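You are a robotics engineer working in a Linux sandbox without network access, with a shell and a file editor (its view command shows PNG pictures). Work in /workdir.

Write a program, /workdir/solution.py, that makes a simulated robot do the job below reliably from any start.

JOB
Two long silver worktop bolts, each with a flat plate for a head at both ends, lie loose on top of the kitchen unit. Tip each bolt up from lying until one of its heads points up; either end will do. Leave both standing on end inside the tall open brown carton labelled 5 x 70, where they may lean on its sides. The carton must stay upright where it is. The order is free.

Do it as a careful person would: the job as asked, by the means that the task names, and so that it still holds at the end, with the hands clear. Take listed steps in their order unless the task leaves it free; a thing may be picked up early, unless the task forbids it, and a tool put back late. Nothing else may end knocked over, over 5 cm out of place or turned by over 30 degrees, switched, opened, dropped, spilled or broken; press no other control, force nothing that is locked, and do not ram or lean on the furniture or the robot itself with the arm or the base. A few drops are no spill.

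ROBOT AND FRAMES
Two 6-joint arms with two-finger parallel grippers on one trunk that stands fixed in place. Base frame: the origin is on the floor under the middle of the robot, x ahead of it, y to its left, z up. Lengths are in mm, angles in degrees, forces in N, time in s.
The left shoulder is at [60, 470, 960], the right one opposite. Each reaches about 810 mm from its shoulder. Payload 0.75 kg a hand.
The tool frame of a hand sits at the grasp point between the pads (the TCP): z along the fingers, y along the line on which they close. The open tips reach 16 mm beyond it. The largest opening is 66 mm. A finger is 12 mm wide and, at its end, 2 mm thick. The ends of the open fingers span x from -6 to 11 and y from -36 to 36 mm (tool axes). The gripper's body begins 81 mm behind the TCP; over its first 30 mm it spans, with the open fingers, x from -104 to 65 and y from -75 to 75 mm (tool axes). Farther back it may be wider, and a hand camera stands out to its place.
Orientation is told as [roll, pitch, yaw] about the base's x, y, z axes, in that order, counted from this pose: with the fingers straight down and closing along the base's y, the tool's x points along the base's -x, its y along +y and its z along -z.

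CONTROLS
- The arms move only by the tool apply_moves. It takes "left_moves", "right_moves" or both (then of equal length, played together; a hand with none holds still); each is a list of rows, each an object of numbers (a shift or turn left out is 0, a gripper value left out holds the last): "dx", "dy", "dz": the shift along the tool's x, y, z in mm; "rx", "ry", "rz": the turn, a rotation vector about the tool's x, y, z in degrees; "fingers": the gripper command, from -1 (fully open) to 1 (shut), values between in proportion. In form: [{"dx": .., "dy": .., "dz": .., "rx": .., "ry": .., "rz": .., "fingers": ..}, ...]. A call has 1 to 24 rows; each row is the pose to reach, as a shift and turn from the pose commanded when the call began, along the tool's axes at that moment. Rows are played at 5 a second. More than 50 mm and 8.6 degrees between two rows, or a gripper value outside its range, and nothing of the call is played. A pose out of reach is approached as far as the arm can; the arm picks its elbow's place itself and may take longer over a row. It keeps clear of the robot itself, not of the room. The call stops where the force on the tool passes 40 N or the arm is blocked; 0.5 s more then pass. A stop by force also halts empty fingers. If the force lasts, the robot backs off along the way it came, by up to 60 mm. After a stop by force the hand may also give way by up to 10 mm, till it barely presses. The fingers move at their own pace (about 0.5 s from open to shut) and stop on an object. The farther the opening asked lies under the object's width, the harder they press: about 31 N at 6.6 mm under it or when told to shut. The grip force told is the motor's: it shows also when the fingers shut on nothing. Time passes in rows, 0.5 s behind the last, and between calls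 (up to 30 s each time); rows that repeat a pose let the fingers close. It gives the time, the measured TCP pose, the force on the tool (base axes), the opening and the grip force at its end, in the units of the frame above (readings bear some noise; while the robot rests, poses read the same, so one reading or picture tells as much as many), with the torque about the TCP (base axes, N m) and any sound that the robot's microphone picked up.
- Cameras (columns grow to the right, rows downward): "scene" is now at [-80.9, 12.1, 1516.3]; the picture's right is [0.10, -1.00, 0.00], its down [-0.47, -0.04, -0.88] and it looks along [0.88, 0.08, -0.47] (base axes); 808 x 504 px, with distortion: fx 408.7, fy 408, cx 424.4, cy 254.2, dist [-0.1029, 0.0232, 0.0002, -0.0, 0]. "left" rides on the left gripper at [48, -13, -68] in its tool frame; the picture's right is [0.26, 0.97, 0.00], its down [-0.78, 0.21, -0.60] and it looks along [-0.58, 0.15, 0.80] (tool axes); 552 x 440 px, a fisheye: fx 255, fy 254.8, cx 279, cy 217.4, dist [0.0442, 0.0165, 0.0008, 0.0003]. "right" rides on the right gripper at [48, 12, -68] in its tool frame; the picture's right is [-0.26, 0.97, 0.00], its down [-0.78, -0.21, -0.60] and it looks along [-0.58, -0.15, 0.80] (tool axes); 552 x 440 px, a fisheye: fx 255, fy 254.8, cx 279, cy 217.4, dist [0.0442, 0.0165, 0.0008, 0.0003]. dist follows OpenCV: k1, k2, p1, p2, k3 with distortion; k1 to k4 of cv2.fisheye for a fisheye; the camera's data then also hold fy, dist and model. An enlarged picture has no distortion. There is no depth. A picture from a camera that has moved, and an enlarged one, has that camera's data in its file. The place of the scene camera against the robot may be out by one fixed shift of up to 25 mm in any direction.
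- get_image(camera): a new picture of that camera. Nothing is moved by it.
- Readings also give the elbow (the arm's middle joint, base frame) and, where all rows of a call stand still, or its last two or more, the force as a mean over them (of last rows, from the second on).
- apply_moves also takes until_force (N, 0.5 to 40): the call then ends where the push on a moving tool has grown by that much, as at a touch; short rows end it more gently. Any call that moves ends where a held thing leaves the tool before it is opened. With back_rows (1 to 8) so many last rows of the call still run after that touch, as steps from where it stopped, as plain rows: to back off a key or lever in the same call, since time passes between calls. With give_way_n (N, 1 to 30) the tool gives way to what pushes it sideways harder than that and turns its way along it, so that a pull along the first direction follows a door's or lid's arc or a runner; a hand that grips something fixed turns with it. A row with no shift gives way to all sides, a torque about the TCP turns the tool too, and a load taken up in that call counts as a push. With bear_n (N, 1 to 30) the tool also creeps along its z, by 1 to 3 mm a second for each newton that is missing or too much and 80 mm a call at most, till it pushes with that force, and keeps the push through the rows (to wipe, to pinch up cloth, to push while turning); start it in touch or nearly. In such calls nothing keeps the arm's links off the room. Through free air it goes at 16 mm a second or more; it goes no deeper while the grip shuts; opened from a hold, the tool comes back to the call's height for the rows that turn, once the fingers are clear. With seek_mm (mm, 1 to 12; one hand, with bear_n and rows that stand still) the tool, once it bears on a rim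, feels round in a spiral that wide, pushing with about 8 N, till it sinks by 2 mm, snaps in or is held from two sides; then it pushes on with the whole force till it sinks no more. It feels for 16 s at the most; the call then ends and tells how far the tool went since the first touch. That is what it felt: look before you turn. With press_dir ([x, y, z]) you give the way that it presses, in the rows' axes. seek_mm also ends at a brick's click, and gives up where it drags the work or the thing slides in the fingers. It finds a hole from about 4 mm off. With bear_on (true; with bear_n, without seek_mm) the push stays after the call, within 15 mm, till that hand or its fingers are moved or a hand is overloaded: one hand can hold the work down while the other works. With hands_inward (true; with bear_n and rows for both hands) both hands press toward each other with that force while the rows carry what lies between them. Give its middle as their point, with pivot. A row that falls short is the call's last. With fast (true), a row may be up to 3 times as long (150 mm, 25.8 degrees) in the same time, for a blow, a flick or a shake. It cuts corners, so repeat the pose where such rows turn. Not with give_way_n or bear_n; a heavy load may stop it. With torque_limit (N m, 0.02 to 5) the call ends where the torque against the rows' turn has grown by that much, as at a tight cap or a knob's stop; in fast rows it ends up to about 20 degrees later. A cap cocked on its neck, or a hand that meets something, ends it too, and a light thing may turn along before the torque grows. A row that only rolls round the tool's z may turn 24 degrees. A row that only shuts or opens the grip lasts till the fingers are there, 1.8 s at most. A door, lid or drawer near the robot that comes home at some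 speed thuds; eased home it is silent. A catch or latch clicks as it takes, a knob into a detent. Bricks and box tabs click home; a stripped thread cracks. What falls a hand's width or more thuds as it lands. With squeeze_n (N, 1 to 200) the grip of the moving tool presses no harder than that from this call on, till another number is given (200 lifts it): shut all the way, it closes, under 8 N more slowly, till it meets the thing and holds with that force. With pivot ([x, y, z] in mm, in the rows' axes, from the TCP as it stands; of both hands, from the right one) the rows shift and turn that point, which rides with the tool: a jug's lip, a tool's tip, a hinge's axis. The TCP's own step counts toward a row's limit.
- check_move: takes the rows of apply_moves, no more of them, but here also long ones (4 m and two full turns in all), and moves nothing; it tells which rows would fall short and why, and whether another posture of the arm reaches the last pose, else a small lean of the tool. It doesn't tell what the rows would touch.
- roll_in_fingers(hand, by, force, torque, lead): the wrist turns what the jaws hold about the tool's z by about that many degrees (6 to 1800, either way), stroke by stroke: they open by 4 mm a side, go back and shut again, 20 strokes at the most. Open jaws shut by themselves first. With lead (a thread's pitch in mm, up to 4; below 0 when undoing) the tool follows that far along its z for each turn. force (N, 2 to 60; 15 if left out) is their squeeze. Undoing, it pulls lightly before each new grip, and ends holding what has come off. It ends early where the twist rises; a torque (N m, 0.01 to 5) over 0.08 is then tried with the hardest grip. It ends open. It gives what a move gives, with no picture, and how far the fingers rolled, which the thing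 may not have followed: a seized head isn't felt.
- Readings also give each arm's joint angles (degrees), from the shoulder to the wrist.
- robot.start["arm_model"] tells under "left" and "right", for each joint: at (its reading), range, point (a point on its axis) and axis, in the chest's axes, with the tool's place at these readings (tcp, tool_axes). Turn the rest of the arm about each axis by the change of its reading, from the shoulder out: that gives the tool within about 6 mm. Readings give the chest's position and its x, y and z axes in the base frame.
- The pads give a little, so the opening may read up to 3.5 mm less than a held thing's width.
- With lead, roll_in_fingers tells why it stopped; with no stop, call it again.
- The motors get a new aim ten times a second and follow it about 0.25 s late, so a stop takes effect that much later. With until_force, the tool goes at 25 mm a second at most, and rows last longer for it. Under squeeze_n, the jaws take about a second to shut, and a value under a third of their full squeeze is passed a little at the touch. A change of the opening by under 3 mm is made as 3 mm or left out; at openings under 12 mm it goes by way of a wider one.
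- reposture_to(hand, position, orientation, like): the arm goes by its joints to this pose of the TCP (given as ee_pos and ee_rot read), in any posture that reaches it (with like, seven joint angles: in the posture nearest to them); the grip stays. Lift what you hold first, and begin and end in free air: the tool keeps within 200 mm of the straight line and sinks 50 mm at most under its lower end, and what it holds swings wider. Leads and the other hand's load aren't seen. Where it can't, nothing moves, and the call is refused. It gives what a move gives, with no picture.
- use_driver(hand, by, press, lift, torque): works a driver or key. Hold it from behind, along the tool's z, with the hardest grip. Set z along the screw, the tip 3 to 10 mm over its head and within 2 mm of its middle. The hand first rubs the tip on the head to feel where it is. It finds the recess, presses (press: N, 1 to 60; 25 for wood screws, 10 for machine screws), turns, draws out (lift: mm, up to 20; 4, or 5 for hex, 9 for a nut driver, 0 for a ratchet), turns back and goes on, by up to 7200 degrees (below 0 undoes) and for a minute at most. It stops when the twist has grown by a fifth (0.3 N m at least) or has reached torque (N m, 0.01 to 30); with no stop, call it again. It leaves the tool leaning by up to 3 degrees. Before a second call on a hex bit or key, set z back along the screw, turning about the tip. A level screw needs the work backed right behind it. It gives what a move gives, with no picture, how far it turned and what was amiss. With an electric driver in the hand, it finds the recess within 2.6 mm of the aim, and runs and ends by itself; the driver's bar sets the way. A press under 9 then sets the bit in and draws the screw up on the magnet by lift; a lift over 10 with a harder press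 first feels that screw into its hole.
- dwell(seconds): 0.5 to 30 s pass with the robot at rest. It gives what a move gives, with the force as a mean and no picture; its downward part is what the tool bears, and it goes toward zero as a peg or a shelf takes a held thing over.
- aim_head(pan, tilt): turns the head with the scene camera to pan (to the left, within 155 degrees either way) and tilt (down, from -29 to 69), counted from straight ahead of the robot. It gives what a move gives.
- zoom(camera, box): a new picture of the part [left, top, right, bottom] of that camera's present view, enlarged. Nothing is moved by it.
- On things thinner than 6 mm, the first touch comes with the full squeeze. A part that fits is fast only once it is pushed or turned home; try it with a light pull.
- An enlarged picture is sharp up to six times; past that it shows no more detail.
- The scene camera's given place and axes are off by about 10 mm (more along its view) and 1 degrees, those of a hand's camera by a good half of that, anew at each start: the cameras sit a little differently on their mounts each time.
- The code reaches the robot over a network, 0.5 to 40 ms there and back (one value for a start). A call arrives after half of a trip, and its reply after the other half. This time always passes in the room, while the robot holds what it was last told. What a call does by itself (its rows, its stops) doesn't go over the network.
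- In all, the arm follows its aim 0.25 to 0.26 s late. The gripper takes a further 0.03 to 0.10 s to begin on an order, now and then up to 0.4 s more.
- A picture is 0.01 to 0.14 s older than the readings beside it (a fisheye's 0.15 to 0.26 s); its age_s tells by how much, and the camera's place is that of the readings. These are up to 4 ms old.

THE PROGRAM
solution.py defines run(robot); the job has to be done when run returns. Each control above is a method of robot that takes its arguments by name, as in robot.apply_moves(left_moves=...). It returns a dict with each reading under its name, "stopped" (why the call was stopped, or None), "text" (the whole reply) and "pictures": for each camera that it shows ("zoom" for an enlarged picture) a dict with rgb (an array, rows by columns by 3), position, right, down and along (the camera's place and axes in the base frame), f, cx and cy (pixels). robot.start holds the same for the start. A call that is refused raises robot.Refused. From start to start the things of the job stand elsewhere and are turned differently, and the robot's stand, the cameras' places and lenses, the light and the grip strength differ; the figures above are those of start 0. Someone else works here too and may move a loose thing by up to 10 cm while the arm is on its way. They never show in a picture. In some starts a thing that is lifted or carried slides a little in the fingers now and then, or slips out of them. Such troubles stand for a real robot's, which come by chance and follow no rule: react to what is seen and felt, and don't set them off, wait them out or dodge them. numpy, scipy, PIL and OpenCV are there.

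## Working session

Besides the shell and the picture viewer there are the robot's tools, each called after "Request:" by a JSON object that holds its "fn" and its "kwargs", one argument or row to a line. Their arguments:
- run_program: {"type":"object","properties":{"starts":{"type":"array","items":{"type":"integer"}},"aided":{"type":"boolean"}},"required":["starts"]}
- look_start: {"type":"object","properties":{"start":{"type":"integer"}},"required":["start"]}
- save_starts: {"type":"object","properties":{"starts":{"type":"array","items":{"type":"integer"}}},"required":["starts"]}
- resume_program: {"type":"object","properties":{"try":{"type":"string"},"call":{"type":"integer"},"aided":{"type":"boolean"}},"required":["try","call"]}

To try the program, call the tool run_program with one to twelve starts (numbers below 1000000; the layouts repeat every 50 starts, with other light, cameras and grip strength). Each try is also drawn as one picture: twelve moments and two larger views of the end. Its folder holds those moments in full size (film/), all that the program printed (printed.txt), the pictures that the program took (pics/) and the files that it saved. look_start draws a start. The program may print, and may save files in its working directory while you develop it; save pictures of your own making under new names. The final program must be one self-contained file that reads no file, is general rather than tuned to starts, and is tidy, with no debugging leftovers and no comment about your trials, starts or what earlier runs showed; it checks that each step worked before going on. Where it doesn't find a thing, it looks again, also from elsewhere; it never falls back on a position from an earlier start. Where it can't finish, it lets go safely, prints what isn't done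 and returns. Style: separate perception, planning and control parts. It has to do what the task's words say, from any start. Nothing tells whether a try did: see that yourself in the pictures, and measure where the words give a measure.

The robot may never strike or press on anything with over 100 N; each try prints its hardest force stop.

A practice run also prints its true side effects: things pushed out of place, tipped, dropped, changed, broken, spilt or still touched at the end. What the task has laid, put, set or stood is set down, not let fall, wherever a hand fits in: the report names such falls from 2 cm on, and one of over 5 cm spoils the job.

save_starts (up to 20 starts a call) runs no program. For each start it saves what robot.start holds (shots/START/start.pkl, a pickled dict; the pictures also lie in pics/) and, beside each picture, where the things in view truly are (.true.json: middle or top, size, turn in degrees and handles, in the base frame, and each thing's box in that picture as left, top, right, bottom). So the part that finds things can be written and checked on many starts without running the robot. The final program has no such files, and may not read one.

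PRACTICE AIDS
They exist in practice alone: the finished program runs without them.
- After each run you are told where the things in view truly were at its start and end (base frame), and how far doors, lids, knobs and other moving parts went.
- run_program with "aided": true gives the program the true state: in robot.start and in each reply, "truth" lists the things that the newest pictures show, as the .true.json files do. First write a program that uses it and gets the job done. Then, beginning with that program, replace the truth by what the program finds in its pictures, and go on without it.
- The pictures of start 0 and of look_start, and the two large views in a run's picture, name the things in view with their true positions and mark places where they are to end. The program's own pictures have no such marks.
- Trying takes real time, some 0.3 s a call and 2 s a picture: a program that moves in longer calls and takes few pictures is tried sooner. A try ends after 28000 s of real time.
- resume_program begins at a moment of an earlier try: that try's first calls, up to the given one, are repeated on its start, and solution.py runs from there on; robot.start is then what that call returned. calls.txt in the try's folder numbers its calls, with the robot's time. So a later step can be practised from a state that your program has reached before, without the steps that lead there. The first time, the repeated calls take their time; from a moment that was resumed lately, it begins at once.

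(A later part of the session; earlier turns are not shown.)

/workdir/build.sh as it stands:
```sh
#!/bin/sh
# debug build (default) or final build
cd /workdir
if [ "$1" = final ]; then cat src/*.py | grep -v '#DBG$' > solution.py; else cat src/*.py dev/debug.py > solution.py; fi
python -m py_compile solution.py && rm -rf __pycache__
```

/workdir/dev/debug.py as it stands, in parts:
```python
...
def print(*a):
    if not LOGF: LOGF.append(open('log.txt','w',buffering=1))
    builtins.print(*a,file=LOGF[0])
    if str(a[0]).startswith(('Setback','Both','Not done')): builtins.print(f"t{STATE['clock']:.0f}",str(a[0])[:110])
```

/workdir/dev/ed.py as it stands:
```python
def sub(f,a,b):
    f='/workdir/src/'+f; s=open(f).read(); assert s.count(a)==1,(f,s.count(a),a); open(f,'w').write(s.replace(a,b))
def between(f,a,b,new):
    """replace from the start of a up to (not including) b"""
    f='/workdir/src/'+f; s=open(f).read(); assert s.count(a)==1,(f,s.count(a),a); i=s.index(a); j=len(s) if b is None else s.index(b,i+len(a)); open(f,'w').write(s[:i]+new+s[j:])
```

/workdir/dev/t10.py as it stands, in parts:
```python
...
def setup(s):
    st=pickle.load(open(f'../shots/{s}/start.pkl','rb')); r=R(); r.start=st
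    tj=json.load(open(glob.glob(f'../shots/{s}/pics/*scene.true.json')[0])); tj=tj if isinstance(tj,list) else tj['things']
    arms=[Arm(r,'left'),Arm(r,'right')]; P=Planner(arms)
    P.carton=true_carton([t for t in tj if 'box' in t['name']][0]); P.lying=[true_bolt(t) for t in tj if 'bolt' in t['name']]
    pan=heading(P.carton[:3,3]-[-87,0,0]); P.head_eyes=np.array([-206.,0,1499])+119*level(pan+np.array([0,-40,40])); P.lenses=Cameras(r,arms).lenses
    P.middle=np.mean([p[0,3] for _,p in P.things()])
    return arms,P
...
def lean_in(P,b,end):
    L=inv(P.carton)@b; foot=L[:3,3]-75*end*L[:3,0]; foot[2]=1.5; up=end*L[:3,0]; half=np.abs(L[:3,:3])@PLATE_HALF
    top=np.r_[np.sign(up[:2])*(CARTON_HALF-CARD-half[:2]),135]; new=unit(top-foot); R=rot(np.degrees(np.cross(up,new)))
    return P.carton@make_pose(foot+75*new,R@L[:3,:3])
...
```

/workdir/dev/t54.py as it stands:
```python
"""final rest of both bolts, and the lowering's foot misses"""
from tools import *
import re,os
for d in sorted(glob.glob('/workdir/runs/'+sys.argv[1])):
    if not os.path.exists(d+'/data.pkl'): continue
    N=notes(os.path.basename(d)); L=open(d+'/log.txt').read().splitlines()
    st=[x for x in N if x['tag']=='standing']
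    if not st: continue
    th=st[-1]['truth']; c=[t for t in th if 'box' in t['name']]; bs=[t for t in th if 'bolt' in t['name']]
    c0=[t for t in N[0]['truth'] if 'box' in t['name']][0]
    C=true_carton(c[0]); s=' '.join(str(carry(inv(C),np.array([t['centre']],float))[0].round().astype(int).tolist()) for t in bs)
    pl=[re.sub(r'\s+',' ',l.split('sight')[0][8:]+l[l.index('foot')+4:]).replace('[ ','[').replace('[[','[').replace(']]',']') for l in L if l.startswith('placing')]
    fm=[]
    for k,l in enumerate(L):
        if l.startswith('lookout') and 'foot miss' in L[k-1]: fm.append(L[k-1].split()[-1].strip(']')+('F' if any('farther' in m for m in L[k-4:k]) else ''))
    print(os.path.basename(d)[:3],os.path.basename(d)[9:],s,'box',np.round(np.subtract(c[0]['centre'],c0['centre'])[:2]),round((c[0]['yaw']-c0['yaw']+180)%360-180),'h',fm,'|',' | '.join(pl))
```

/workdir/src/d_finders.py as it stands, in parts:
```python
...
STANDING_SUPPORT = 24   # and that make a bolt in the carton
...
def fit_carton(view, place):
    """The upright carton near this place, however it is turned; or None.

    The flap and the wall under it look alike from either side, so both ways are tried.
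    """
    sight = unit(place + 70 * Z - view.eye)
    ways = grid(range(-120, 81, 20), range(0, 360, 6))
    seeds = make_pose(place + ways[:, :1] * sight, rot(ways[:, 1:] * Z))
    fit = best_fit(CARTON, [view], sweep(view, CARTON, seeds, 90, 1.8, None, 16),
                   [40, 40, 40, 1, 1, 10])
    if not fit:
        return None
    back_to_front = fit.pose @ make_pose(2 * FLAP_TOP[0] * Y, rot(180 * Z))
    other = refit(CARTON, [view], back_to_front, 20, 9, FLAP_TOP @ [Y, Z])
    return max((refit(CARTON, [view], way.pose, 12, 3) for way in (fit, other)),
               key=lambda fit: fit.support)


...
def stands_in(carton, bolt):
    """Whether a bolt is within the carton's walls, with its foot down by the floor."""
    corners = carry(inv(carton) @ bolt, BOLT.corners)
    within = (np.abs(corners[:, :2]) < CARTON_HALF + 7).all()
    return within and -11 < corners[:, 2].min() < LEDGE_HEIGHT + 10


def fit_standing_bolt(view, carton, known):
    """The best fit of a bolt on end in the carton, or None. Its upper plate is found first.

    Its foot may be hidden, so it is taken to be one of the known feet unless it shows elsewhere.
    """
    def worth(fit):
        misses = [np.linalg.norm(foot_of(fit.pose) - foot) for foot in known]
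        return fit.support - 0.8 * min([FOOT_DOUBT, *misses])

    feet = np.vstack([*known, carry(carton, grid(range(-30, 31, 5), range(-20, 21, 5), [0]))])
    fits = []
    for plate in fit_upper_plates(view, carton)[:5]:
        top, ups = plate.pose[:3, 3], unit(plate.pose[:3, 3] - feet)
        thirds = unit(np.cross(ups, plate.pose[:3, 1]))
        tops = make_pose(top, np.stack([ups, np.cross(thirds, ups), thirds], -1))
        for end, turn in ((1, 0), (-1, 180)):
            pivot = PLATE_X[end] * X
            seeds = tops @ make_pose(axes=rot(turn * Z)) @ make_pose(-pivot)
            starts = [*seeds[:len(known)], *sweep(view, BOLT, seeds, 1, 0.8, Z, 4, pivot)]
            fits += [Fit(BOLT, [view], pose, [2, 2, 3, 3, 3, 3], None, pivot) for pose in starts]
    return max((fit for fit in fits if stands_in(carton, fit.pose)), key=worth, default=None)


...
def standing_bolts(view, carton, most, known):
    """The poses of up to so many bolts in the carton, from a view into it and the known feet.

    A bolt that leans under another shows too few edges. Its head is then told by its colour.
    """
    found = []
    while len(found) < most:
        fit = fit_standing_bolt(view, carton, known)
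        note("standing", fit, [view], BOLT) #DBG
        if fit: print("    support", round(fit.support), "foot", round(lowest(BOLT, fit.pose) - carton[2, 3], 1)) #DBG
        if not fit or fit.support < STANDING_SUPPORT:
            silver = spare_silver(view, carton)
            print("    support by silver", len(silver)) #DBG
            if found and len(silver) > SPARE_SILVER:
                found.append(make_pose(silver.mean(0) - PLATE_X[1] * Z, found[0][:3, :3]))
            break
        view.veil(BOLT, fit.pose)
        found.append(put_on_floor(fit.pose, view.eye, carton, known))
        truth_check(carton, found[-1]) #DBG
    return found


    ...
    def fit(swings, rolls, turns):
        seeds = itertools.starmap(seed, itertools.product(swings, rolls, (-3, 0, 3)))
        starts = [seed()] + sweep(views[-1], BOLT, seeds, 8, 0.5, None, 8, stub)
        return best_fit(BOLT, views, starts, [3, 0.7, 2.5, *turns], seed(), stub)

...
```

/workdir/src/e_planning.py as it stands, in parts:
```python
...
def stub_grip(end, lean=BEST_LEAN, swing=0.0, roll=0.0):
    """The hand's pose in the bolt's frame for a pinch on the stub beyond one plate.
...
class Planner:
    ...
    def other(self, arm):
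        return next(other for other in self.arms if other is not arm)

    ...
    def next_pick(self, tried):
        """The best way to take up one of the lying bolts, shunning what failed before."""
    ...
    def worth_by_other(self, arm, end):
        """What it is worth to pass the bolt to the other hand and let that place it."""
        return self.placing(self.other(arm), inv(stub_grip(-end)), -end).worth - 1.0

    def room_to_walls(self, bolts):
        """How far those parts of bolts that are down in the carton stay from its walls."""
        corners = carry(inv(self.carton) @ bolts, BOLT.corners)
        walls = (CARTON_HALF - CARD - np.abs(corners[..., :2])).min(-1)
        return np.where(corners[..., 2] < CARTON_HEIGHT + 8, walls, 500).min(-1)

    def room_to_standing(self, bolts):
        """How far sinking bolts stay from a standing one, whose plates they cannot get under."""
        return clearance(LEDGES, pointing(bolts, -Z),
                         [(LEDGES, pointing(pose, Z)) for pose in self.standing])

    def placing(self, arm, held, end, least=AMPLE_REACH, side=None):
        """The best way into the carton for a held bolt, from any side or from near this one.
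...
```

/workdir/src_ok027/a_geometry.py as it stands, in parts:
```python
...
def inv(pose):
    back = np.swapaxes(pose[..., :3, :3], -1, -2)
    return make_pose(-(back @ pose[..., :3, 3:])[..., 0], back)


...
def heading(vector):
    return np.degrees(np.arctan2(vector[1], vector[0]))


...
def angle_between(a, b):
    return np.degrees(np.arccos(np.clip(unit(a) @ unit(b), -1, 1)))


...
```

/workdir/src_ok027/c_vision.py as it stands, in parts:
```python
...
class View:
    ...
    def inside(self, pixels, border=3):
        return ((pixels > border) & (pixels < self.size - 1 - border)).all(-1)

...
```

```bash
cd /workdir/dev; cat > /tmp/e5.py <<'EOF'
from ed import *
sub('d_finders.py','fit.support - 0.8 * min(','fit.support - 1.2 * min(')
sub('d_finders.py','''    return max((fit for fit in fits if stands_in(carton, fit.pose)), key=worth, default=None)
''','''    fits = [fit for fit in fits if fit.support >= STANDING_SUPPORT and stands_in(carton, fit.pose)]
    return max(fits, key=worth, default=None)
''')
sub('d_finders.py','if not fit or fit.support < STANDING_SUPPORT:','if not fit:')
EOF
PYTHONPATH=. python /tmp/e5.py
cat > t59.py <<'EOF'
"""for each layout: both placings with the arms' best ends (fast planner check)"""
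from t10 import *
import io,contextlib
def show(P,A,held,end,pl):
    L=inv(P.carton)@pl.bolt; foot=L[:3,3]-75*end*L[:3,0]
    return f'{A.side[0]}{end:+d} {pl.worth:5.2f} side{pl.side:3.0f} foot{foot.round().astype(int).tolist()} up{(135*end*L[:2,0]).round().astype(int).tolist()} plate{heading(L[:3,1])%180:.0f} sl{angle_between(end*(pl.above@held)[:3,0],Z):.0f} si{pl.sight:.1f} room{P.room_to_walls(pl.inside@held).min():.0f}/{P.room_to_standing(np.linspace(np.vstack([[pl.above],pl.inside,pl.down[:-1]])@held,np.vstack([pl.inside,pl.down])@held,7)).min():.0f}'
for s in map(int,sys.argv[1:]):
    with contextlib.redirect_stdout(io.StringIO()): arms,P=setup(s)
    k=P.next_pick([]); A,end=k.arm,k.end; held=inv(stub_grip(end)); P.lying=[b for b in P.lying if b is not k.bolt]
    pl=P.placing(A,held,end)
    if pl.worth<P.worth_by_other(A,end): A,end=P.other(A),-end; held=inv(stub_grip(end)); pl=P.placing(A,held,end)
    o=f'{s:2d} '+show(P,A,held,end,pl); P.standing=[lean_in(P,pl.bolt,end)]; P.lying=[]
    B=P.other(k.arm); own=P.placing(B,held,end); oth=P.placing(k.arm,inv(stub_grip(-end)),-end)
    o+=' || '+(show(P,B,held,end,own) if own.worth>oth.worth-1 else 'H '+show(P,k.arm,inv(stub_grip(-end)),-end,oth))
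    print(o,flush=True)
EOF
time (python t59.py $(seq 0 2 28) > /tmp/p0.txt 2>&1 &  python t59.py $(seq 1 2 29) > /tmp/p1.txt 2>&1; wait); cat /tmp/p0.txt /tmp/p1.txt | sort -n
```

```text
 0 l-1 -0.20 side120 foot[-14, 5, 2] up[-7, -11] plate77 sl9 si0.8 room12/500 || H l+1 -0.24 side110 foot[15, 1, 3] up[4, -6] plate67 sl9 si0.9 room9/11
 1 r+1 -0.11 side280 foot[16, 4, 3] up[7, -11] plate85 sl0 si0.9 room13/500 || l+1 -0.40 side100 foot[-19, 0, 3] up[-4, -6] plate85 sl17 si0.9 room13/13
 2 r-1 -0.18 side280 foot[-13, 5, 3] up[-7, -11] plate75 sl0 si0.9 room12/500 || H r+1 -0.08 side270 foot[14, 1, 1] up[4, -6] plate65 sl0 si0.9 room11/10
 3 l-1 -0.36 side110 foot[8, 4, 3] up[7, -11] plate41 sl0 si0.9 room13/500 || H l+1 -0.56 side 70 foot[-20, 18, 1] up[3, -4] plate1 sl17 si0.9 room10/7
 4 r-1 -0.30 side280 foot[-14, 5, 2] up[-7, -11] plate79 sl17 si0.9 room12/500 || l-1 -0.54 side130 foot[16, 1, 1] up[4, -6] plate109 sl9 si0.8 room12/7
 5 r-1 -0.34 side210 foot[-12, 5, 3] up[-7, -11] plate67 sl0 si0.6 room12/500 || l-1 -1.08 side130 foot[16, -11, 1] up[0, 0] plate167 sl17 si0.7 room8/8
 6 l-1 -0.27 side100 foot[-13, 5, 3] up[-7, -11] plate75 sl9 si0.8 room12/500 || H l+1 -0.17 side100 foot[16, 1, 1] up[4, -6] plate75 sl9 si0.8 room11/11
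 7 r-1 -0.27 side270 foot[-16, 4, 3] up[-7, -11] plate93 sl17 si0.7 room13/500 || l-1 -0.36 side 90 foot[19, 0, 3] up[4, -6] plate93 sl17 si0.7 room13/16
 8 l+1 -0.15 side100 foot[15, 5, 1] up[7, -11] plate100 sl0 si0.9 room13/500 || r+1 -0.21 side250 foot[-15, 1, 2] up[-4, -6] plate70 sl9 si0.9 room10/7
 9 r+1 -0.22 side250 foot[17, 4, 4] up[7, -11] plate91 sl9 si0.9 room14/500 || l+1 -0.34 side100 foot[-13, 1, 3] up[-4, -6] plate121 sl17 si0.9 room9/7
10 r+1 -0.26 side250 foot[11, 5, 3] up[7, -11] plate116 sl0 si0.9 room12/500 || H r-1 -0.11 side260 foot[-13, 1, 2] up[-4, -6] plate126 sl0 si0.9 room10/6
11 r+1 -1.45 side150 foot[15, 4, 3] up[7, -11] plate97 sl9 si0.0 room13/500 || H r-1 -3.11 side150 foot[0, 0, 14] up[12, -5] plate97 sl9 si0.0 room13/6
12 r+1 -0.40 side250 foot[10, 5, 3] up[7, -11] plate126 sl9 si0.9 room10/500 || H r-1 -0.20 side250 foot[-13, 1, 2] up[-4, -6] plate126 sl9 si0.9 room10/6
13 l+1 -0.27 side140 foot[12, 5, 3] up[7, -11] plate113 sl0 si0.7 room12/500 || r+1 -0.38 side280 foot[-20, -6, 2] up[0, 0] plate73 sl17 si0.9 room9/8
14 r-1 -0.57 side290 foot[-16, 4, 4] up[-7, -11] plate86 sl24 si0.8 room13/500 || l-1 -0.17 side 90 foot[15, 1, 1] up[4, -6] plate66 sl9 si0.8 room12/10
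15 r-1 -0.30 side280 foot[-13, 5, 3] up[-7, -11] plate71 sl9 si0.9 room12/500 || l-1 -0.36 side140 foot[15, 1, 1] up[4, -6] plate111 sl0 si0.5 room12/5
16 l+1 -0.18 side100 foot[15, 5, 1] up[7, -11] plate100 sl0 si0.9 room13/500 || r+1 -0.17 side250 foot[-15, 1, 2] up[-4, -6] plate70 sl9 si0.9 room10/7
17 r-1 -0.83 side180 foot[17, 4, 4] up[7, -11] plate91 sl0 si0.4 room14/500 || l-1 -1.39 side110 foot[-16, 10, 3] up[4, -11] plate21 sl17 si0.8 room7/8
18 l+1 -0.35 side150 foot[15, 4, 4] up[7, -11] plate83 sl0 si0.5 room13/500 || H l-1 -0.31 side 90 foot[-11, -3, 3] up[-4, -6] plate23 sl9 si0.9 room8/6
19 l+1 -0.32 side150 foot[15, 5, 1] up[7, -11] plate100 sl0 si0.5 room13/500 || r+1 -0.34 side250 foot[-16, -10, 1] up[0, 0] plate20 sl9 si0.9 room7/9
20 r-1 -0.18 side250 foot[15, 4, 4] up[7, -11] plate83 sl0 si0.9 room13/500 || l-1 -0.23 side100 foot[-15, 1, 3] up[-4, -6] plate113 sl9 si0.9 room12/9
21 r-1 -0.44 side210 foot[16, 4, 4] up[7, -11] plate94 sl24 si0.7 room13/500 || l-1 -0.19 side110 foot[-12, -6, 1] up[-4, -6] plate174 sl9 si0.9 room13/7
22 r+1 -0.41 side240 foot[8, -2, 1] up[7, 11] plate154 sl0 si0.8 room15/500 || H r-1 -0.32 side250 foot[-19, -15, 2] up[3, 4] plate164 sl0 si0.9 room10/7
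23 l+1 -0.32 side 80 foot[-12, 5, 3] up[-7, -11] plate111 sl9 si0.9 room11/500 || r+1 -0.30 side220 foot[20, -6, 1] up[0, 0] plate71 sl9 si0.7 room9/10
24 r+1 -0.28 side230 foot[12, 5, 3] up[7, -11] plate110 sl0 si0.8 room12/500 || H r-1 -0.14 side240 foot[-14, 1, 3] up[-4, -6] plate120 sl0 si0.9 room11/8
25 r+1 -0.34 side250 foot[9, -2, 3] up[7, -11] plate5 sl0 si0.9 room20/500 || l+1 -0.59 side150 foot[-19, 0, 3] up[-4, -6] plate85 sl0 si0.4 room13/6
26 l+1 -0.36 side100 foot[8, 0, 3] up[7, -11] plate16 sl0 si0.9 room17/500 || H l-1 -0.41 side 90 foot[-12, -6, 3] up[-4, -6] plate6 sl9 si0.9 room9/4
27 r+1 -0.58 side200 foot[15, 4, 3] up[7, -11] plate84 sl0 si0.5 room13/500 || H r-1 -0.55 side190 foot[-16, 1, 2] up[-4, -6] plate74 sl0 si0.5 room12/13
28 r+1 -0.38 side260 foot[-13, 5, 3] up[-7, -11] plate73 sl17 si0.9 room10/500 || l+1 -0.27 side110 foot[17, 1, 1] up[4, -6] plate103 sl17 si0.9 room10/7
29 r+1 -0.12 side280 foot[-16, 4, 3] up[-7, -11] plate93 sl0 si0.8 room13/500 || l+1 -0.35 side 90 foot[18, 0, 3] up[4, -6] plate83 sl17 si0.8 room12/10
real	3m30.742s
user	6m58.113s
sys	0m0.352s
```

```bash
cd /workdir; ./build.sh
```

```text
(no output)
```

Request:
{"fn": "run_program", "kwargs": {
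  "starts": [210,211,212,213,214,215,216,217,218,219,220,221],
  "aided": true
}}

```text
start 210: the program ran to its end; ended at 419 s after 227 calls; force stops 0; side effects: none; picture: runs/028_start210/film.png
truly, at the start (base frame, mm): worktop bolt middle [367.0, -161.0, 953.0], turned -55.0 degrees; open box of five by seventy screws middle [382.0, 11.0, 1047.0], turned 44.0 degrees; worktop bolt middle [385.0, 169.0, 953.0], turned -121.0 degrees; brass screw middle [370.0, -317.0, 949.0], turned -90.0 degrees
truly, at the end (base frame, mm): worktop bolt middle [397.0, 23.0, 1021.0], turned 102.0 degrees; open box of five by seventy screws middle [382.0, 11.0, 1047.0], turned 44.0 degrees; worktop bolt middle [382.0, -12.0, 1021.0], turned -14.0 degrees; brass screw middle [370.0, -317.0, 949.0], turned -90.0 degrees
truly, parts that move: east base cupboard right door turns from 0 (shut) to 100 (open) degrees: 0 at the start, 0 to 0 on the way, 0 at the end; east base cupboard left door turns from 0 (shut) to 100 (open) degrees: 0 at the start, 0 to 0 on the way, 0 at the end
t167 Setback: the bolt is not where it was.
t231 Setback: the left arm stopped short: stopped in row 16 (left hand): the held thing left the tool; the commande
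t419 Both bolts stand in the carton.

start 211: the program ran to its end; ended at 509 s after 298 calls; force stops 0; side effects: none; picture: runs/028_start211/film.png
truly, at the start (base frame, mm): worktop bolt middle [380.0, -382.0, 953.0], turned -86.0 degrees; open box of five by seventy screws middle [391.0, -232.0, 1047.0], turned 143.0 degrees; worktop bolt middle [401.0, -24.0, 953.0], turned 74.0 degrees; brass screw middle [370.0, -515.0, 949.0], turned -90.0 degrees; hob unit top drawer middle [467.0, 642.0, 817.0], slid to 0.0 (shut 0.0, open 400.0)
truly, at the end (base frame, mm): worktop bolt middle [378.0, -210.0, 1021.0], turned 99.0 degrees; open box of five by seventy screws middle [391.0, -232.0, 1047.0], turned 143.0 degrees; worktop bolt middle [396.0, -219.0, 1021.0], turned 124.0 degrees; brass screw middle [370.0, -515.0, 949.0], turned -90.0 degrees; hob unit top drawer middle [467.0, 642.0, 817.0], slid to 0.0 (shut 0.0, open 400.0)
truly, parts that move: hob unit top drawer slides from 0 (shut) to 400 (open) mm: 0 at the start, 0 to 0 on the way, 0 at the end; east base cupboard right door turns from 0 (shut) to 100 (open) degrees: 0 at the start, 0 to 0 on the way, 0 at the end; east base cupboard left door turns from 0 (shut) to 100 (open) degrees: 0 at the start, 0 to 0 on the way, 0 at the end
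t40 Setback: the bolt is not where it was.
t263 Setback: the left wrist would have to flip.
t281 Setback: the left wrist would have to flip.
t307 Setback: the left wrist would have to flip.
t337 Setback: the left wrist would have to flip.
t368 Setback: the bolt had to be laid down again.
t509 Both bolts stand in the carton.

start 212: the program ran to its end; ended at 390 s after 227 calls; force stops 0; side effects: none; picture: runs/028_start212/film.png
truly, at the start (base frame, mm): worktop bolt middle [440.0, -186.0, 953.0], turned -109.0 degrees; open box of five by seventy screws middle [432.0, 42.0, 1047.0], turned 34.0 degrees; worktop bolt middle [421.0, 207.0, 953.0], turned 115.0 degrees; brass screw middle [420.0, -386.0, 949.0], turned -90.0 degrees
truly, at the end (base frame, mm): worktop bolt middle [455.0, 47.0, 1021.0], turned -17.0 degrees; open box of five by seventy screws middle [432.0, 42.0, 1047.0], turned 34.0 degrees; worktop bolt middle [425.0, 25.0, 1021.0], turned 159.0 degrees; brass screw middle [420.0, -386.0, 949.0], turned -90.0 degrees
truly, parts that move: east base cupboard right door turns from 0 (shut) to 100 (open) degrees: 0 at the start, 0 to 0 on the way, 0 at the end; east base cupboard left door turns from 0 (shut) to 100 (open) degrees: 0 at the start, 0 to 0 on the way, 0 at the end
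t176 Setback: the bolt is not where it was.
t390 Both bolts stand in the carton.

start 213: the program ran to its end; ended at 340 s after 198 calls; force stops 0; side effects: none; picture: runs/028_start213/film.png
truly, at the start (base frame, mm): worktop bolt middle [428.0, -118.0, 953.0], turned 98.0 degrees; open box of five by seventy screws middle [413.0, 33.0, 1048.0], turned -63.0 degrees; worktop bolt middle [419.0, 225.0, 953.0], turned 76.0 degrees; brass screw middle [420.0, -289.0, 949.0], turned -90.0 degrees
truly, at the end (base frame, mm): worktop bolt middle [417.0, 35.0, 1021.0], turned -83.0 degrees; open box of five by seventy screws middle [414.0, 34.0, 1048.0], turned -63.0 degrees; worktop bolt middle [396.0, 52.0, 1021.0], turned 175.0 degrees; brass screw middle [420.0, -289.0, 949.0], turned -90.0 degrees
truly, parts that move: east base cupboard left door turns from 0 (shut) to 100 (open) degrees: 0 at the start, 0 to 0 on the way, 0 at the end; east base cupboard right door turns from 0 (shut) to 100 (open) degrees: 0 at the start, 0 to 0 on the way, 0 at the end
t60 Setback: the bolt has slid in the fingers.
t182 Setback: the bolt is not where it was.
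t340 Both bolts stand in the carton.

start 214: the program ran to its end; ended at 323 s after 193 calls; force stops 0; side effects: none; picture: runs/028_start214/film.png
truly, at the start (base frame, mm): worktop bolt middle [448.0, -198.0, 953.0], turned 96.0 degrees; open box of five by seventy screws middle [413.0, -37.0, 1048.0], turned 114.0 degrees; worktop bolt middle [429.0, 107.0, 953.0], turned 52.0 degrees; brass screw middle [420.0, -342.0, 949.0], turned -90.0 degrees
truly, at the end (base frame, mm): worktop bolt middle [434.0, -55.0, 1022.0], turned -179.0 degrees; open box of five by seventy screws middle [413.0, -36.0, 1048.0], turned 114.0 degrees; worktop bolt middle [416.0, -10.0, 1022.0], turned 83.0 degrees; brass screw middle [420.0, -342.0, 949.0], turned -90.0 degrees
truly, parts that move: east base cupboard left door turns from 0 (shut) to 100 (open) degrees: 0 at the start, 0 to 0 on the way, 0 at the end; east base cupboard right door turns from 0 (shut) to 100 (open) degrees: 0 at the start, 0 to 0 on the way, 0 at the end; left east worktop socket switch turns from -8 (shut) to 8 (open) degrees: -8 at the start, -8 to -8 on the way, -8 at the end
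t182 Setback: the right arm stopped short: stopped in row 10 (right hand): the held thing left the tool; the comman
t323 Both bolts stand in the carton.

start 215: the program ran to its end; ended at 279 s after 159 calls; force stops 0; side effects: none; picture: runs/028_start215/film.png
truly, at the start (base frame, mm): worktop bolt middle [405.0, -221.0, 953.0], turned 89.0 degrees; open box of five by seventy screws middle [373.0, 15.0, 1048.0], turned -61.0 degrees; worktop bolt middle [362.0, 158.0, 953.0], turned 69.0 degrees; brass screw middle [370.0, -316.0, 949.0], turned -90.0 degrees; hob unit top drawer middle [467.0, 642.0, 817.0], slid to 0.0 (shut 0.0, open 400.0)
truly, at the end (base frame, mm): worktop bolt middle [355.0, 28.0, 1022.0], turned -8.0 degrees; open box of five by seventy screws middle [373.0, 14.0, 1048.0], turned -61.0 degrees; worktop bolt middle [376.0, -8.0, 1021.0], turned -112.0 degrees; brass screw middle [370.0, -316.0, 949.0], turned -90.0 degrees; hob unit top drawer middle [467.0, 642.0, 817.0], slid to 0.0 (shut 0.0, open 400.0)
truly, parts that move: hob unit top drawer slides from 0 (shut) to 400 (open) mm: 0 at the start, 0 to 0 on the way, 0 at the end; east base cupboard right door turns from 0 (shut) to 100 (open) degrees: 0 at the start, 0 to 0 on the way, 0 at the end
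t279 Both bolts stand in the carton.

start 216: the program ran to its end; ended at 361 s after 218 calls; force stops 0; side effects: none; picture: runs/028_start216/film.png
truly, at the start (base frame, mm): worktop bolt middle [416.0, -109.0, 953.0], turned 118.0 degrees; open box of five by seventy screws middle [445.0, 49.0, 1047.0], turned -90.0 degrees; worktop bolt middle [407.0, 311.0, 953.0], turned 75.0 degrees; brass screw middle [420.0, -301.0, 949.0], turned -90.0 degrees
truly, at the end (base frame, mm): worktop bolt middle [442.0, 64.0, 1021.0], turned 131.0 degrees; open box of five by seventy screws middle [445.0, 49.0, 1047.0], turned -90.0 degrees; worktop bolt middle [438.0, 30.0, 1021.0], turned -147.0 degrees; brass screw middle [420.0, -301.0, 949.0], turned -90.0 degrees
truly, parts that move: hob unit top drawer slides from 0 (shut) to 400 (open) mm: 0 at the start, 0 to 0 on the way, 0 at the end; east base cupboard right door turns from 0 (shut) to 100 (open) degrees: 0 at the start, 0 to 0 on the way, 0 at the end
t201 Setback: the right arm stopped short: stopped in row 14 (right hand): the held thing left the tool; the comman
t361 Both bolts stand in the carton.

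start 217: the program ran to its end; ended at 279 s after 167 calls; force stops 0; side effects: none; picture: runs/028_start217/film.png
truly, at the start (base frame, mm): worktop bolt middle [369.0, -414.0, 953.0], turned 94.0 degrees; open box of five by seventy screws middle [373.0, -200.0, 1047.0], turned 179.0 degrees; worktop bolt middle [363.0, -72.0, 954.0], turned 121.0 degrees; brass screw middle [370.0, -552.0, 949.0], turned -90.0 degrees; hob unit top drawer middle [467.0, 592.0, 817.0], slid to 0.0 (shut 0.0, open 400.0)
truly, at the end (base frame, mm): worktop bolt middle [351.0, -192.0, 1020.0], turned -49.0 degrees; open box of five by seventy screws middle [373.0, -200.0, 1047.0], turned 179.0 degrees; worktop bolt middle [373.0, -189.0, 1018.0], turned 128.0 degrees; brass screw middle [370.0, -552.0, 949.0], turned -90.0 degrees; hob unit top drawer middle [467.0, 592.0, 817.0], slid to 0.0 (shut 0.0, open 400.0)
truly, parts that move: hob unit top drawer slides from 0 (shut) to 400 (open) mm: 0 at the start, 0 to 0 on the way, 0 at the end; east base cupboard right door turns from 0 (shut) to 100 (open) degrees: 0 at the start, 0 to 0 on the way, 0 at the end; east base cupboard left door turns from 0 (shut) to 100 (open) degrees: 0 at the start, 0 to 0 on the way, 0 at the end
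t279 Both bolts stand in the carton.

start 218: the program ran to its end; ended at 605 s after 495 calls; force stops 0; side effects: none; picture: runs/028_start218/film.png
truly, at the start (base frame, mm): worktop bolt middle [435.0, -144.0, 953.0], turned -129.0 degrees; open box of five by seventy screws middle [429.0, 25.0, 1047.0], turned 157.0 degrees; worktop bolt middle [404.0, 271.0, 953.0], turned 79.0 degrees; brass screw middle [420.0, -299.0, 949.0], turned -90.0 degrees
truly, at the end (base frame, mm): worktop bolt middle [450.0, 28.0, 1021.0], turned -160.0 degrees; open box of five by seventy screws middle [429.0, 25.0, 1047.0], turned 157.0 degrees; worktop bolt middle [622.0, 439.0, 568.0], turned 176.0 degrees; brass screw middle [420.0, -299.0, 949.0], turned -90.0 degrees
truly, parts that move: east base cupboard left door turns from 0 (shut) to 100 (open) degrees: 0 at the start, 0 to 0 on the way, 0 at the end; east base cupboard right door turns from 0 (shut) to 100 (open) degrees: 0 at the start, 0 to 0 on the way, 0 at the end
t58 Setback: the left arm stopped short: stopped in row 4 (left hand): the held thing left the tool; the commanded
t605 Not done: 1 of 2 bolts were seen standing in the carton.

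start 219: the program ran to its end; ended at 369 s after 229 calls; force stops 0; side effects: none; picture: runs/028_start219/film.png
truly, at the start (base frame, mm): worktop bolt middle [460.0, -139.0, 953.0], turned -83.0 degrees; open box of five by seventy screws middle [438.0, 54.0, 1047.0], turned -40.0 degrees; worktop bolt middle [422.0, 199.0, 953.0], turned 56.0 degrees; brass screw middle [420.0, -271.0, 949.0], turned -90.0 degrees
truly, at the end (base frame, mm): worktop bolt middle [438.0, 32.0, 1021.0], turned -122.0 degrees; open box of five by seventy screws middle [438.0, 54.0, 1047.0], turned -40.0 degrees; worktop bolt middle [414.0, 63.0, 1020.0], turned -162.0 degrees; brass screw middle [420.0, -271.0, 949.0], turned -90.0 degrees
truly, parts that move: hob unit top drawer slides from 0 (shut) to 400 (open) mm: 0 at the start, 0 to 0 on the way, 0 at the end; east base cupboard right door turns from 0 (shut) to 100 (open) degrees: 0 at the start, 0 to 0 on the way, 0 at the end
t40 Setback: the bolt is not where it was.
t79 Setback: the left arm stopped short: stopped in row 16 (left hand): the held thing left the tool; the commande
t271 Setback: the bolt has slid in the fingers.
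t369 Both bolts stand in the carton.

start 220: the program ran to its end; ended at 289 s after 155 calls; force stops 0; side effects: none; picture: runs/028_start220/film.png
truly, at the start (base frame, mm): worktop bolt middle [406.0, -217.0, 954.0], turned 111.0 degrees; open box of five by seventy screws middle [449.0, -41.0, 1047.0], turned -103.0 degrees; worktop bolt middle [438.0, 195.0, 953.0], turned -117.0 degrees; brass screw middle [420.0, -383.0, 949.0], turned -90.0 degrees
truly, at the end (base frame, mm): worktop bolt middle [458.0, -35.0, 1018.0], turned -107.0 degrees; open box of five by seventy screws middle [449.0, -40.0, 1047.0], turned -104.0 degrees; worktop bolt middle [432.0, -65.0, 1026.0], turned 56.0 degrees; brass screw middle [420.0, -383.0, 949.0], turned -90.0 degrees
truly, parts that move: east base cupboard right door turns from 0 (shut) to 100 (open) degrees: 0 at the start, 0 to 0 on the way, 0 at the end; east base cupboard left door turns from 0 (shut) to 100 (open) degrees: 0 at the start, 0 to 0 on the way, 0 at the end
t289 Both bolts stand in the carton.

start 221: the program ran to its end; ended at 293 s after 173 calls; force stops 0; side effects: none; picture: runs/028_start221/film.png
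truly, at the start (base frame, mm): worktop bolt middle [446.0, -239.0, 953.0], turned 70.0 degrees; open box of five by seventy screws middle [429.0, -47.0, 1047.0], turned -154.0 degrees; worktop bolt middle [435.0, 97.0, 953.0], turned -54.0 degrees; brass screw middle [420.0, -456.0, 949.0], turned -90.0 degrees; hob unit top drawer middle [517.0, 592.0, 817.0], slid to 0.0 (shut 0.0, open 400.0)
truly, at the end (base frame, mm): worktop bolt middle [403.0, -50.0, 1021.0], turned -34.0 degrees; open box of five by seventy screws middle [429.0, -47.0, 1047.0], turned -154.0 degrees; worktop bolt middle [441.0, -27.0, 1021.0], turned -71.0 degrees; brass screw middle [420.0, -456.0, 949.0], turned -90.0 degrees; hob unit top drawer middle [517.0, 592.0, 817.0], slid to 0.0 (shut 0.0, open 400.0)
truly, parts that move: hob unit top drawer slides from 0 (shut) to 400 (open) mm: 0 at the start, 0 to 0 on the way, 0 at the end; east base cupboard right door turns from 0 (shut) to 100 (open) degrees: 0 at the start, 0 to 0 on the way, 0 at the end
t293 Both bolts stand in the carton.
```

```bash
cd /workdir; head -30 runs/028_start218/log.txt | cut -c1-160; grep -n '' runs/028_start218/calls.txt | sed -n 30,45p | cut -c1-250; cd dev; python t54.py '028_*'
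```

```text
mount 0.74 [  6.   -0.1 -10.1]
mount 0.76 [-5.9 -3.8 -2.8]
#0 c5 t8 carton 0.83 n181 
#1 c7 t13 carton 0.83 n181 
#2 c9 t19 carton again 0.86 n181 [-0.3 -0.1  0.1  0.  -0.8  0. ]
#3 c13 t23 lying 0.73 n173 
#4 c17 t28 lying 0.77 n181 
pick left 1 -0.36 [0. 0. 0.]
#5 c20 t35 before hand 0.62 n338 [-17.    1.5   9.7  -2.5  -6.    2.7]
#6 c22 t40 still lying 0.76 n173 
#7 c25 t42 before hand 0.61 n208 [-4.7  1.9 -7.4  0.1 -0.2  0.6]
#8 c28 t45 before hand 0.61 n189 [-2.  -1.3 -3.8  0.5  0.6 -0.1]
#9 c32 t48 before hand 0.68 n178 [-1.6 -0.1 -2.   0.2  0.8 -0. ]
pinch miss: out, up, aside [-3.2 -2.9  1.3] 
opening 5.1
#10 c36 t54 in hand 0.82 n154 [ 3.3  2.1 -5.9  5.   5.9  1.9]
held [-3.5 -1.  -1.7  6.  -7.1 -0.6]
deliver left -0.55 -inf
   t 57.7 [ 433.6  326.8 1097.3] 
Setback: the left arm stopped short: stopped in row 4 (left hand): the held thing left the tool; the commanded pose is now the measured one.
The bolt has slipped out of the fingers.
#11 c40 t62 carton again 0.85 n181 [-0.1  0.   0.   0.  -0.8 -0. ]
#12 c42 t63 lying 0.77 n181 
#13 c46 t68 lying 0.36 n180 
#14 c48 t69 lying 0.38 n184 
#15 c56 t78 lying 0.34 n173 
#16 c58 t80 lying 0.31 n171 
#17 c62 t84 lying 0.32 n181 
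#18 c64 t85 lying 0.29 n159 
#19 c67 t87 register 0.84 n175 
30:30 48.5 s apply_moves
31:31 48.5 s get_image
32:32 48.5 s zoom
33:33 50.4 s apply_moves
34:34 53.6 s apply_moves
35:35 53.6 s get_image
36:36 53.6 s zoom
37:37 57.7 s apply_moves
38:38 60.8 s apply_moves
39:39 61.8 s dwell
40:40 61.8 s zoom
41:41 63.4 s dwell
42:42 63.4 s zoom
43:43 64.9 s dwell
44:44 64.9 s zoom
45:45 67.5 s dwell
028 210 [19, 2, 76] [-16, -13, 76] box [0. 0.] 0 h ['0.2', ''] | -0.3 [10.7 -5.3 1.5] up [7.4 10.7 134.4] | -0.29 [-16.3 -6.1 3. ] up [-0. -0. 135.]
028 211 [24, -6, 76] [4, -9, 76] box [0. 0.] 0 h ['1.3', '-5.4F'] | -1.32 [15.4 4.2 4.5] up [7.4 -10.7 134.4] | -1.68 [-11.3 9.9 6. ] up [11.6 -10.9 134.1] | -1.66 [-11.3 9.9 6. ] up [11.6 -10.9 134.1] | -1.66 [-11.3 9.9 6. ] up [11.6 -10.9 134.1] | -1.68 [-11.3 9.9 6. ] up [11.6 -10.9 134.1] | -1.57 [-9.7 -0.6 6. ] up [9.6 -9.2 134.3]
028 212 [22, -5, 76] [-15, -6, 76] box [0. 0.] 0 h ['2.1', '1.4'] | -0.24 [13.3 5. 1.5] up [7.4 -10.7 134.4] | -0.32 [-15.9 -6.6 1.5] up [0. 0. 135.]
028 213 [0, 7, 76] [-24, -4, 76] box [1. 1.] 0 h ['-0.4', '2.4'] | -0.35 [-16.2 3.9 4.5] up [-7.4 -10.7 134.4] | -0.19 [12.5 0.8 1.5] up [4.4 -6.5 134.8]
028 214 [-26, -7, 77] [23, -9, 77] box [0. 1.] 0 h ['', '2.5'] | -0.16 [16.8 3.6 3. ] up [7.4 -10.7 134.4] | -0.56 [-19.2 -0.4 1.5] up [-4.4 -6.5 134.8]
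028 215 [-21, -5, 77] [21, -4, 76] box [ 0. -1.] 0 h ['-1.7', '1.6'] | -0.31 [12.4 5.2 3. ] up [7.4 -10.7 134.4] | -0.21 [-15.7 0.8 1.5] up [-4.4 -6.5 134.8]
028 216 [-15, 1, 76] [19, -3, 76] box [0. 0.] 0 h ['-0.1', '2.5F'] | -0.19 [12.1 5.3 1.5] up [7.4 -10.7 134.4] | -0.29 [-20. -5.6 1.5] up [-0. 0. 135.]
028 217 [22, -4, 75] [0, -7, 73] box [0. 0.] 0 h ['-1.2', '-3.6F'] | -0.93 [16.3 3.9 3. ] up [7.4 -10.7 134.4] | -1.03 [-19. 15.7 6. ] up [5.4 -16.1 133.9]
028 218 [-18, -7, 76] [-16, -453, -377] box [0. 0.] 0 h ['-0.6'] | -0.34 [-9.7 5.1 3. ] up [-7.4 -10.7 134.4]
028 219 [14, -13, 76] [-24, -5, 75] box [0. 0.] 0 h ['-0.8', '-0.1F'] | -0.49 [-14.8 4.5 6. ] up [-7.4 -10.7 134.4] | -0.26 [12.1 6.4 1.5] up [8.4 -5. 134.6]
028 220 [-7, 12, 73] [28, -6, 81] box [0. 1.] -1 h ['-1.8', '11.2F'] | -0.18 [15.5 4.2 4.5] up [7.4 -10.7 134.4] | -1.65 [24.1 -10.2 3. ] up [-14.6 1.3 134.2]
028 221 [25, -5, 76] [-20, -9, 76] box [0. 0.] 0 h ['', '1.2'] | -0.43 [17. 3.5 4.5] up [7.4 -10.7 134.4] | -0.19 [-12. 6.2 1.5] up [-3.5 -5.6 134.8]
```

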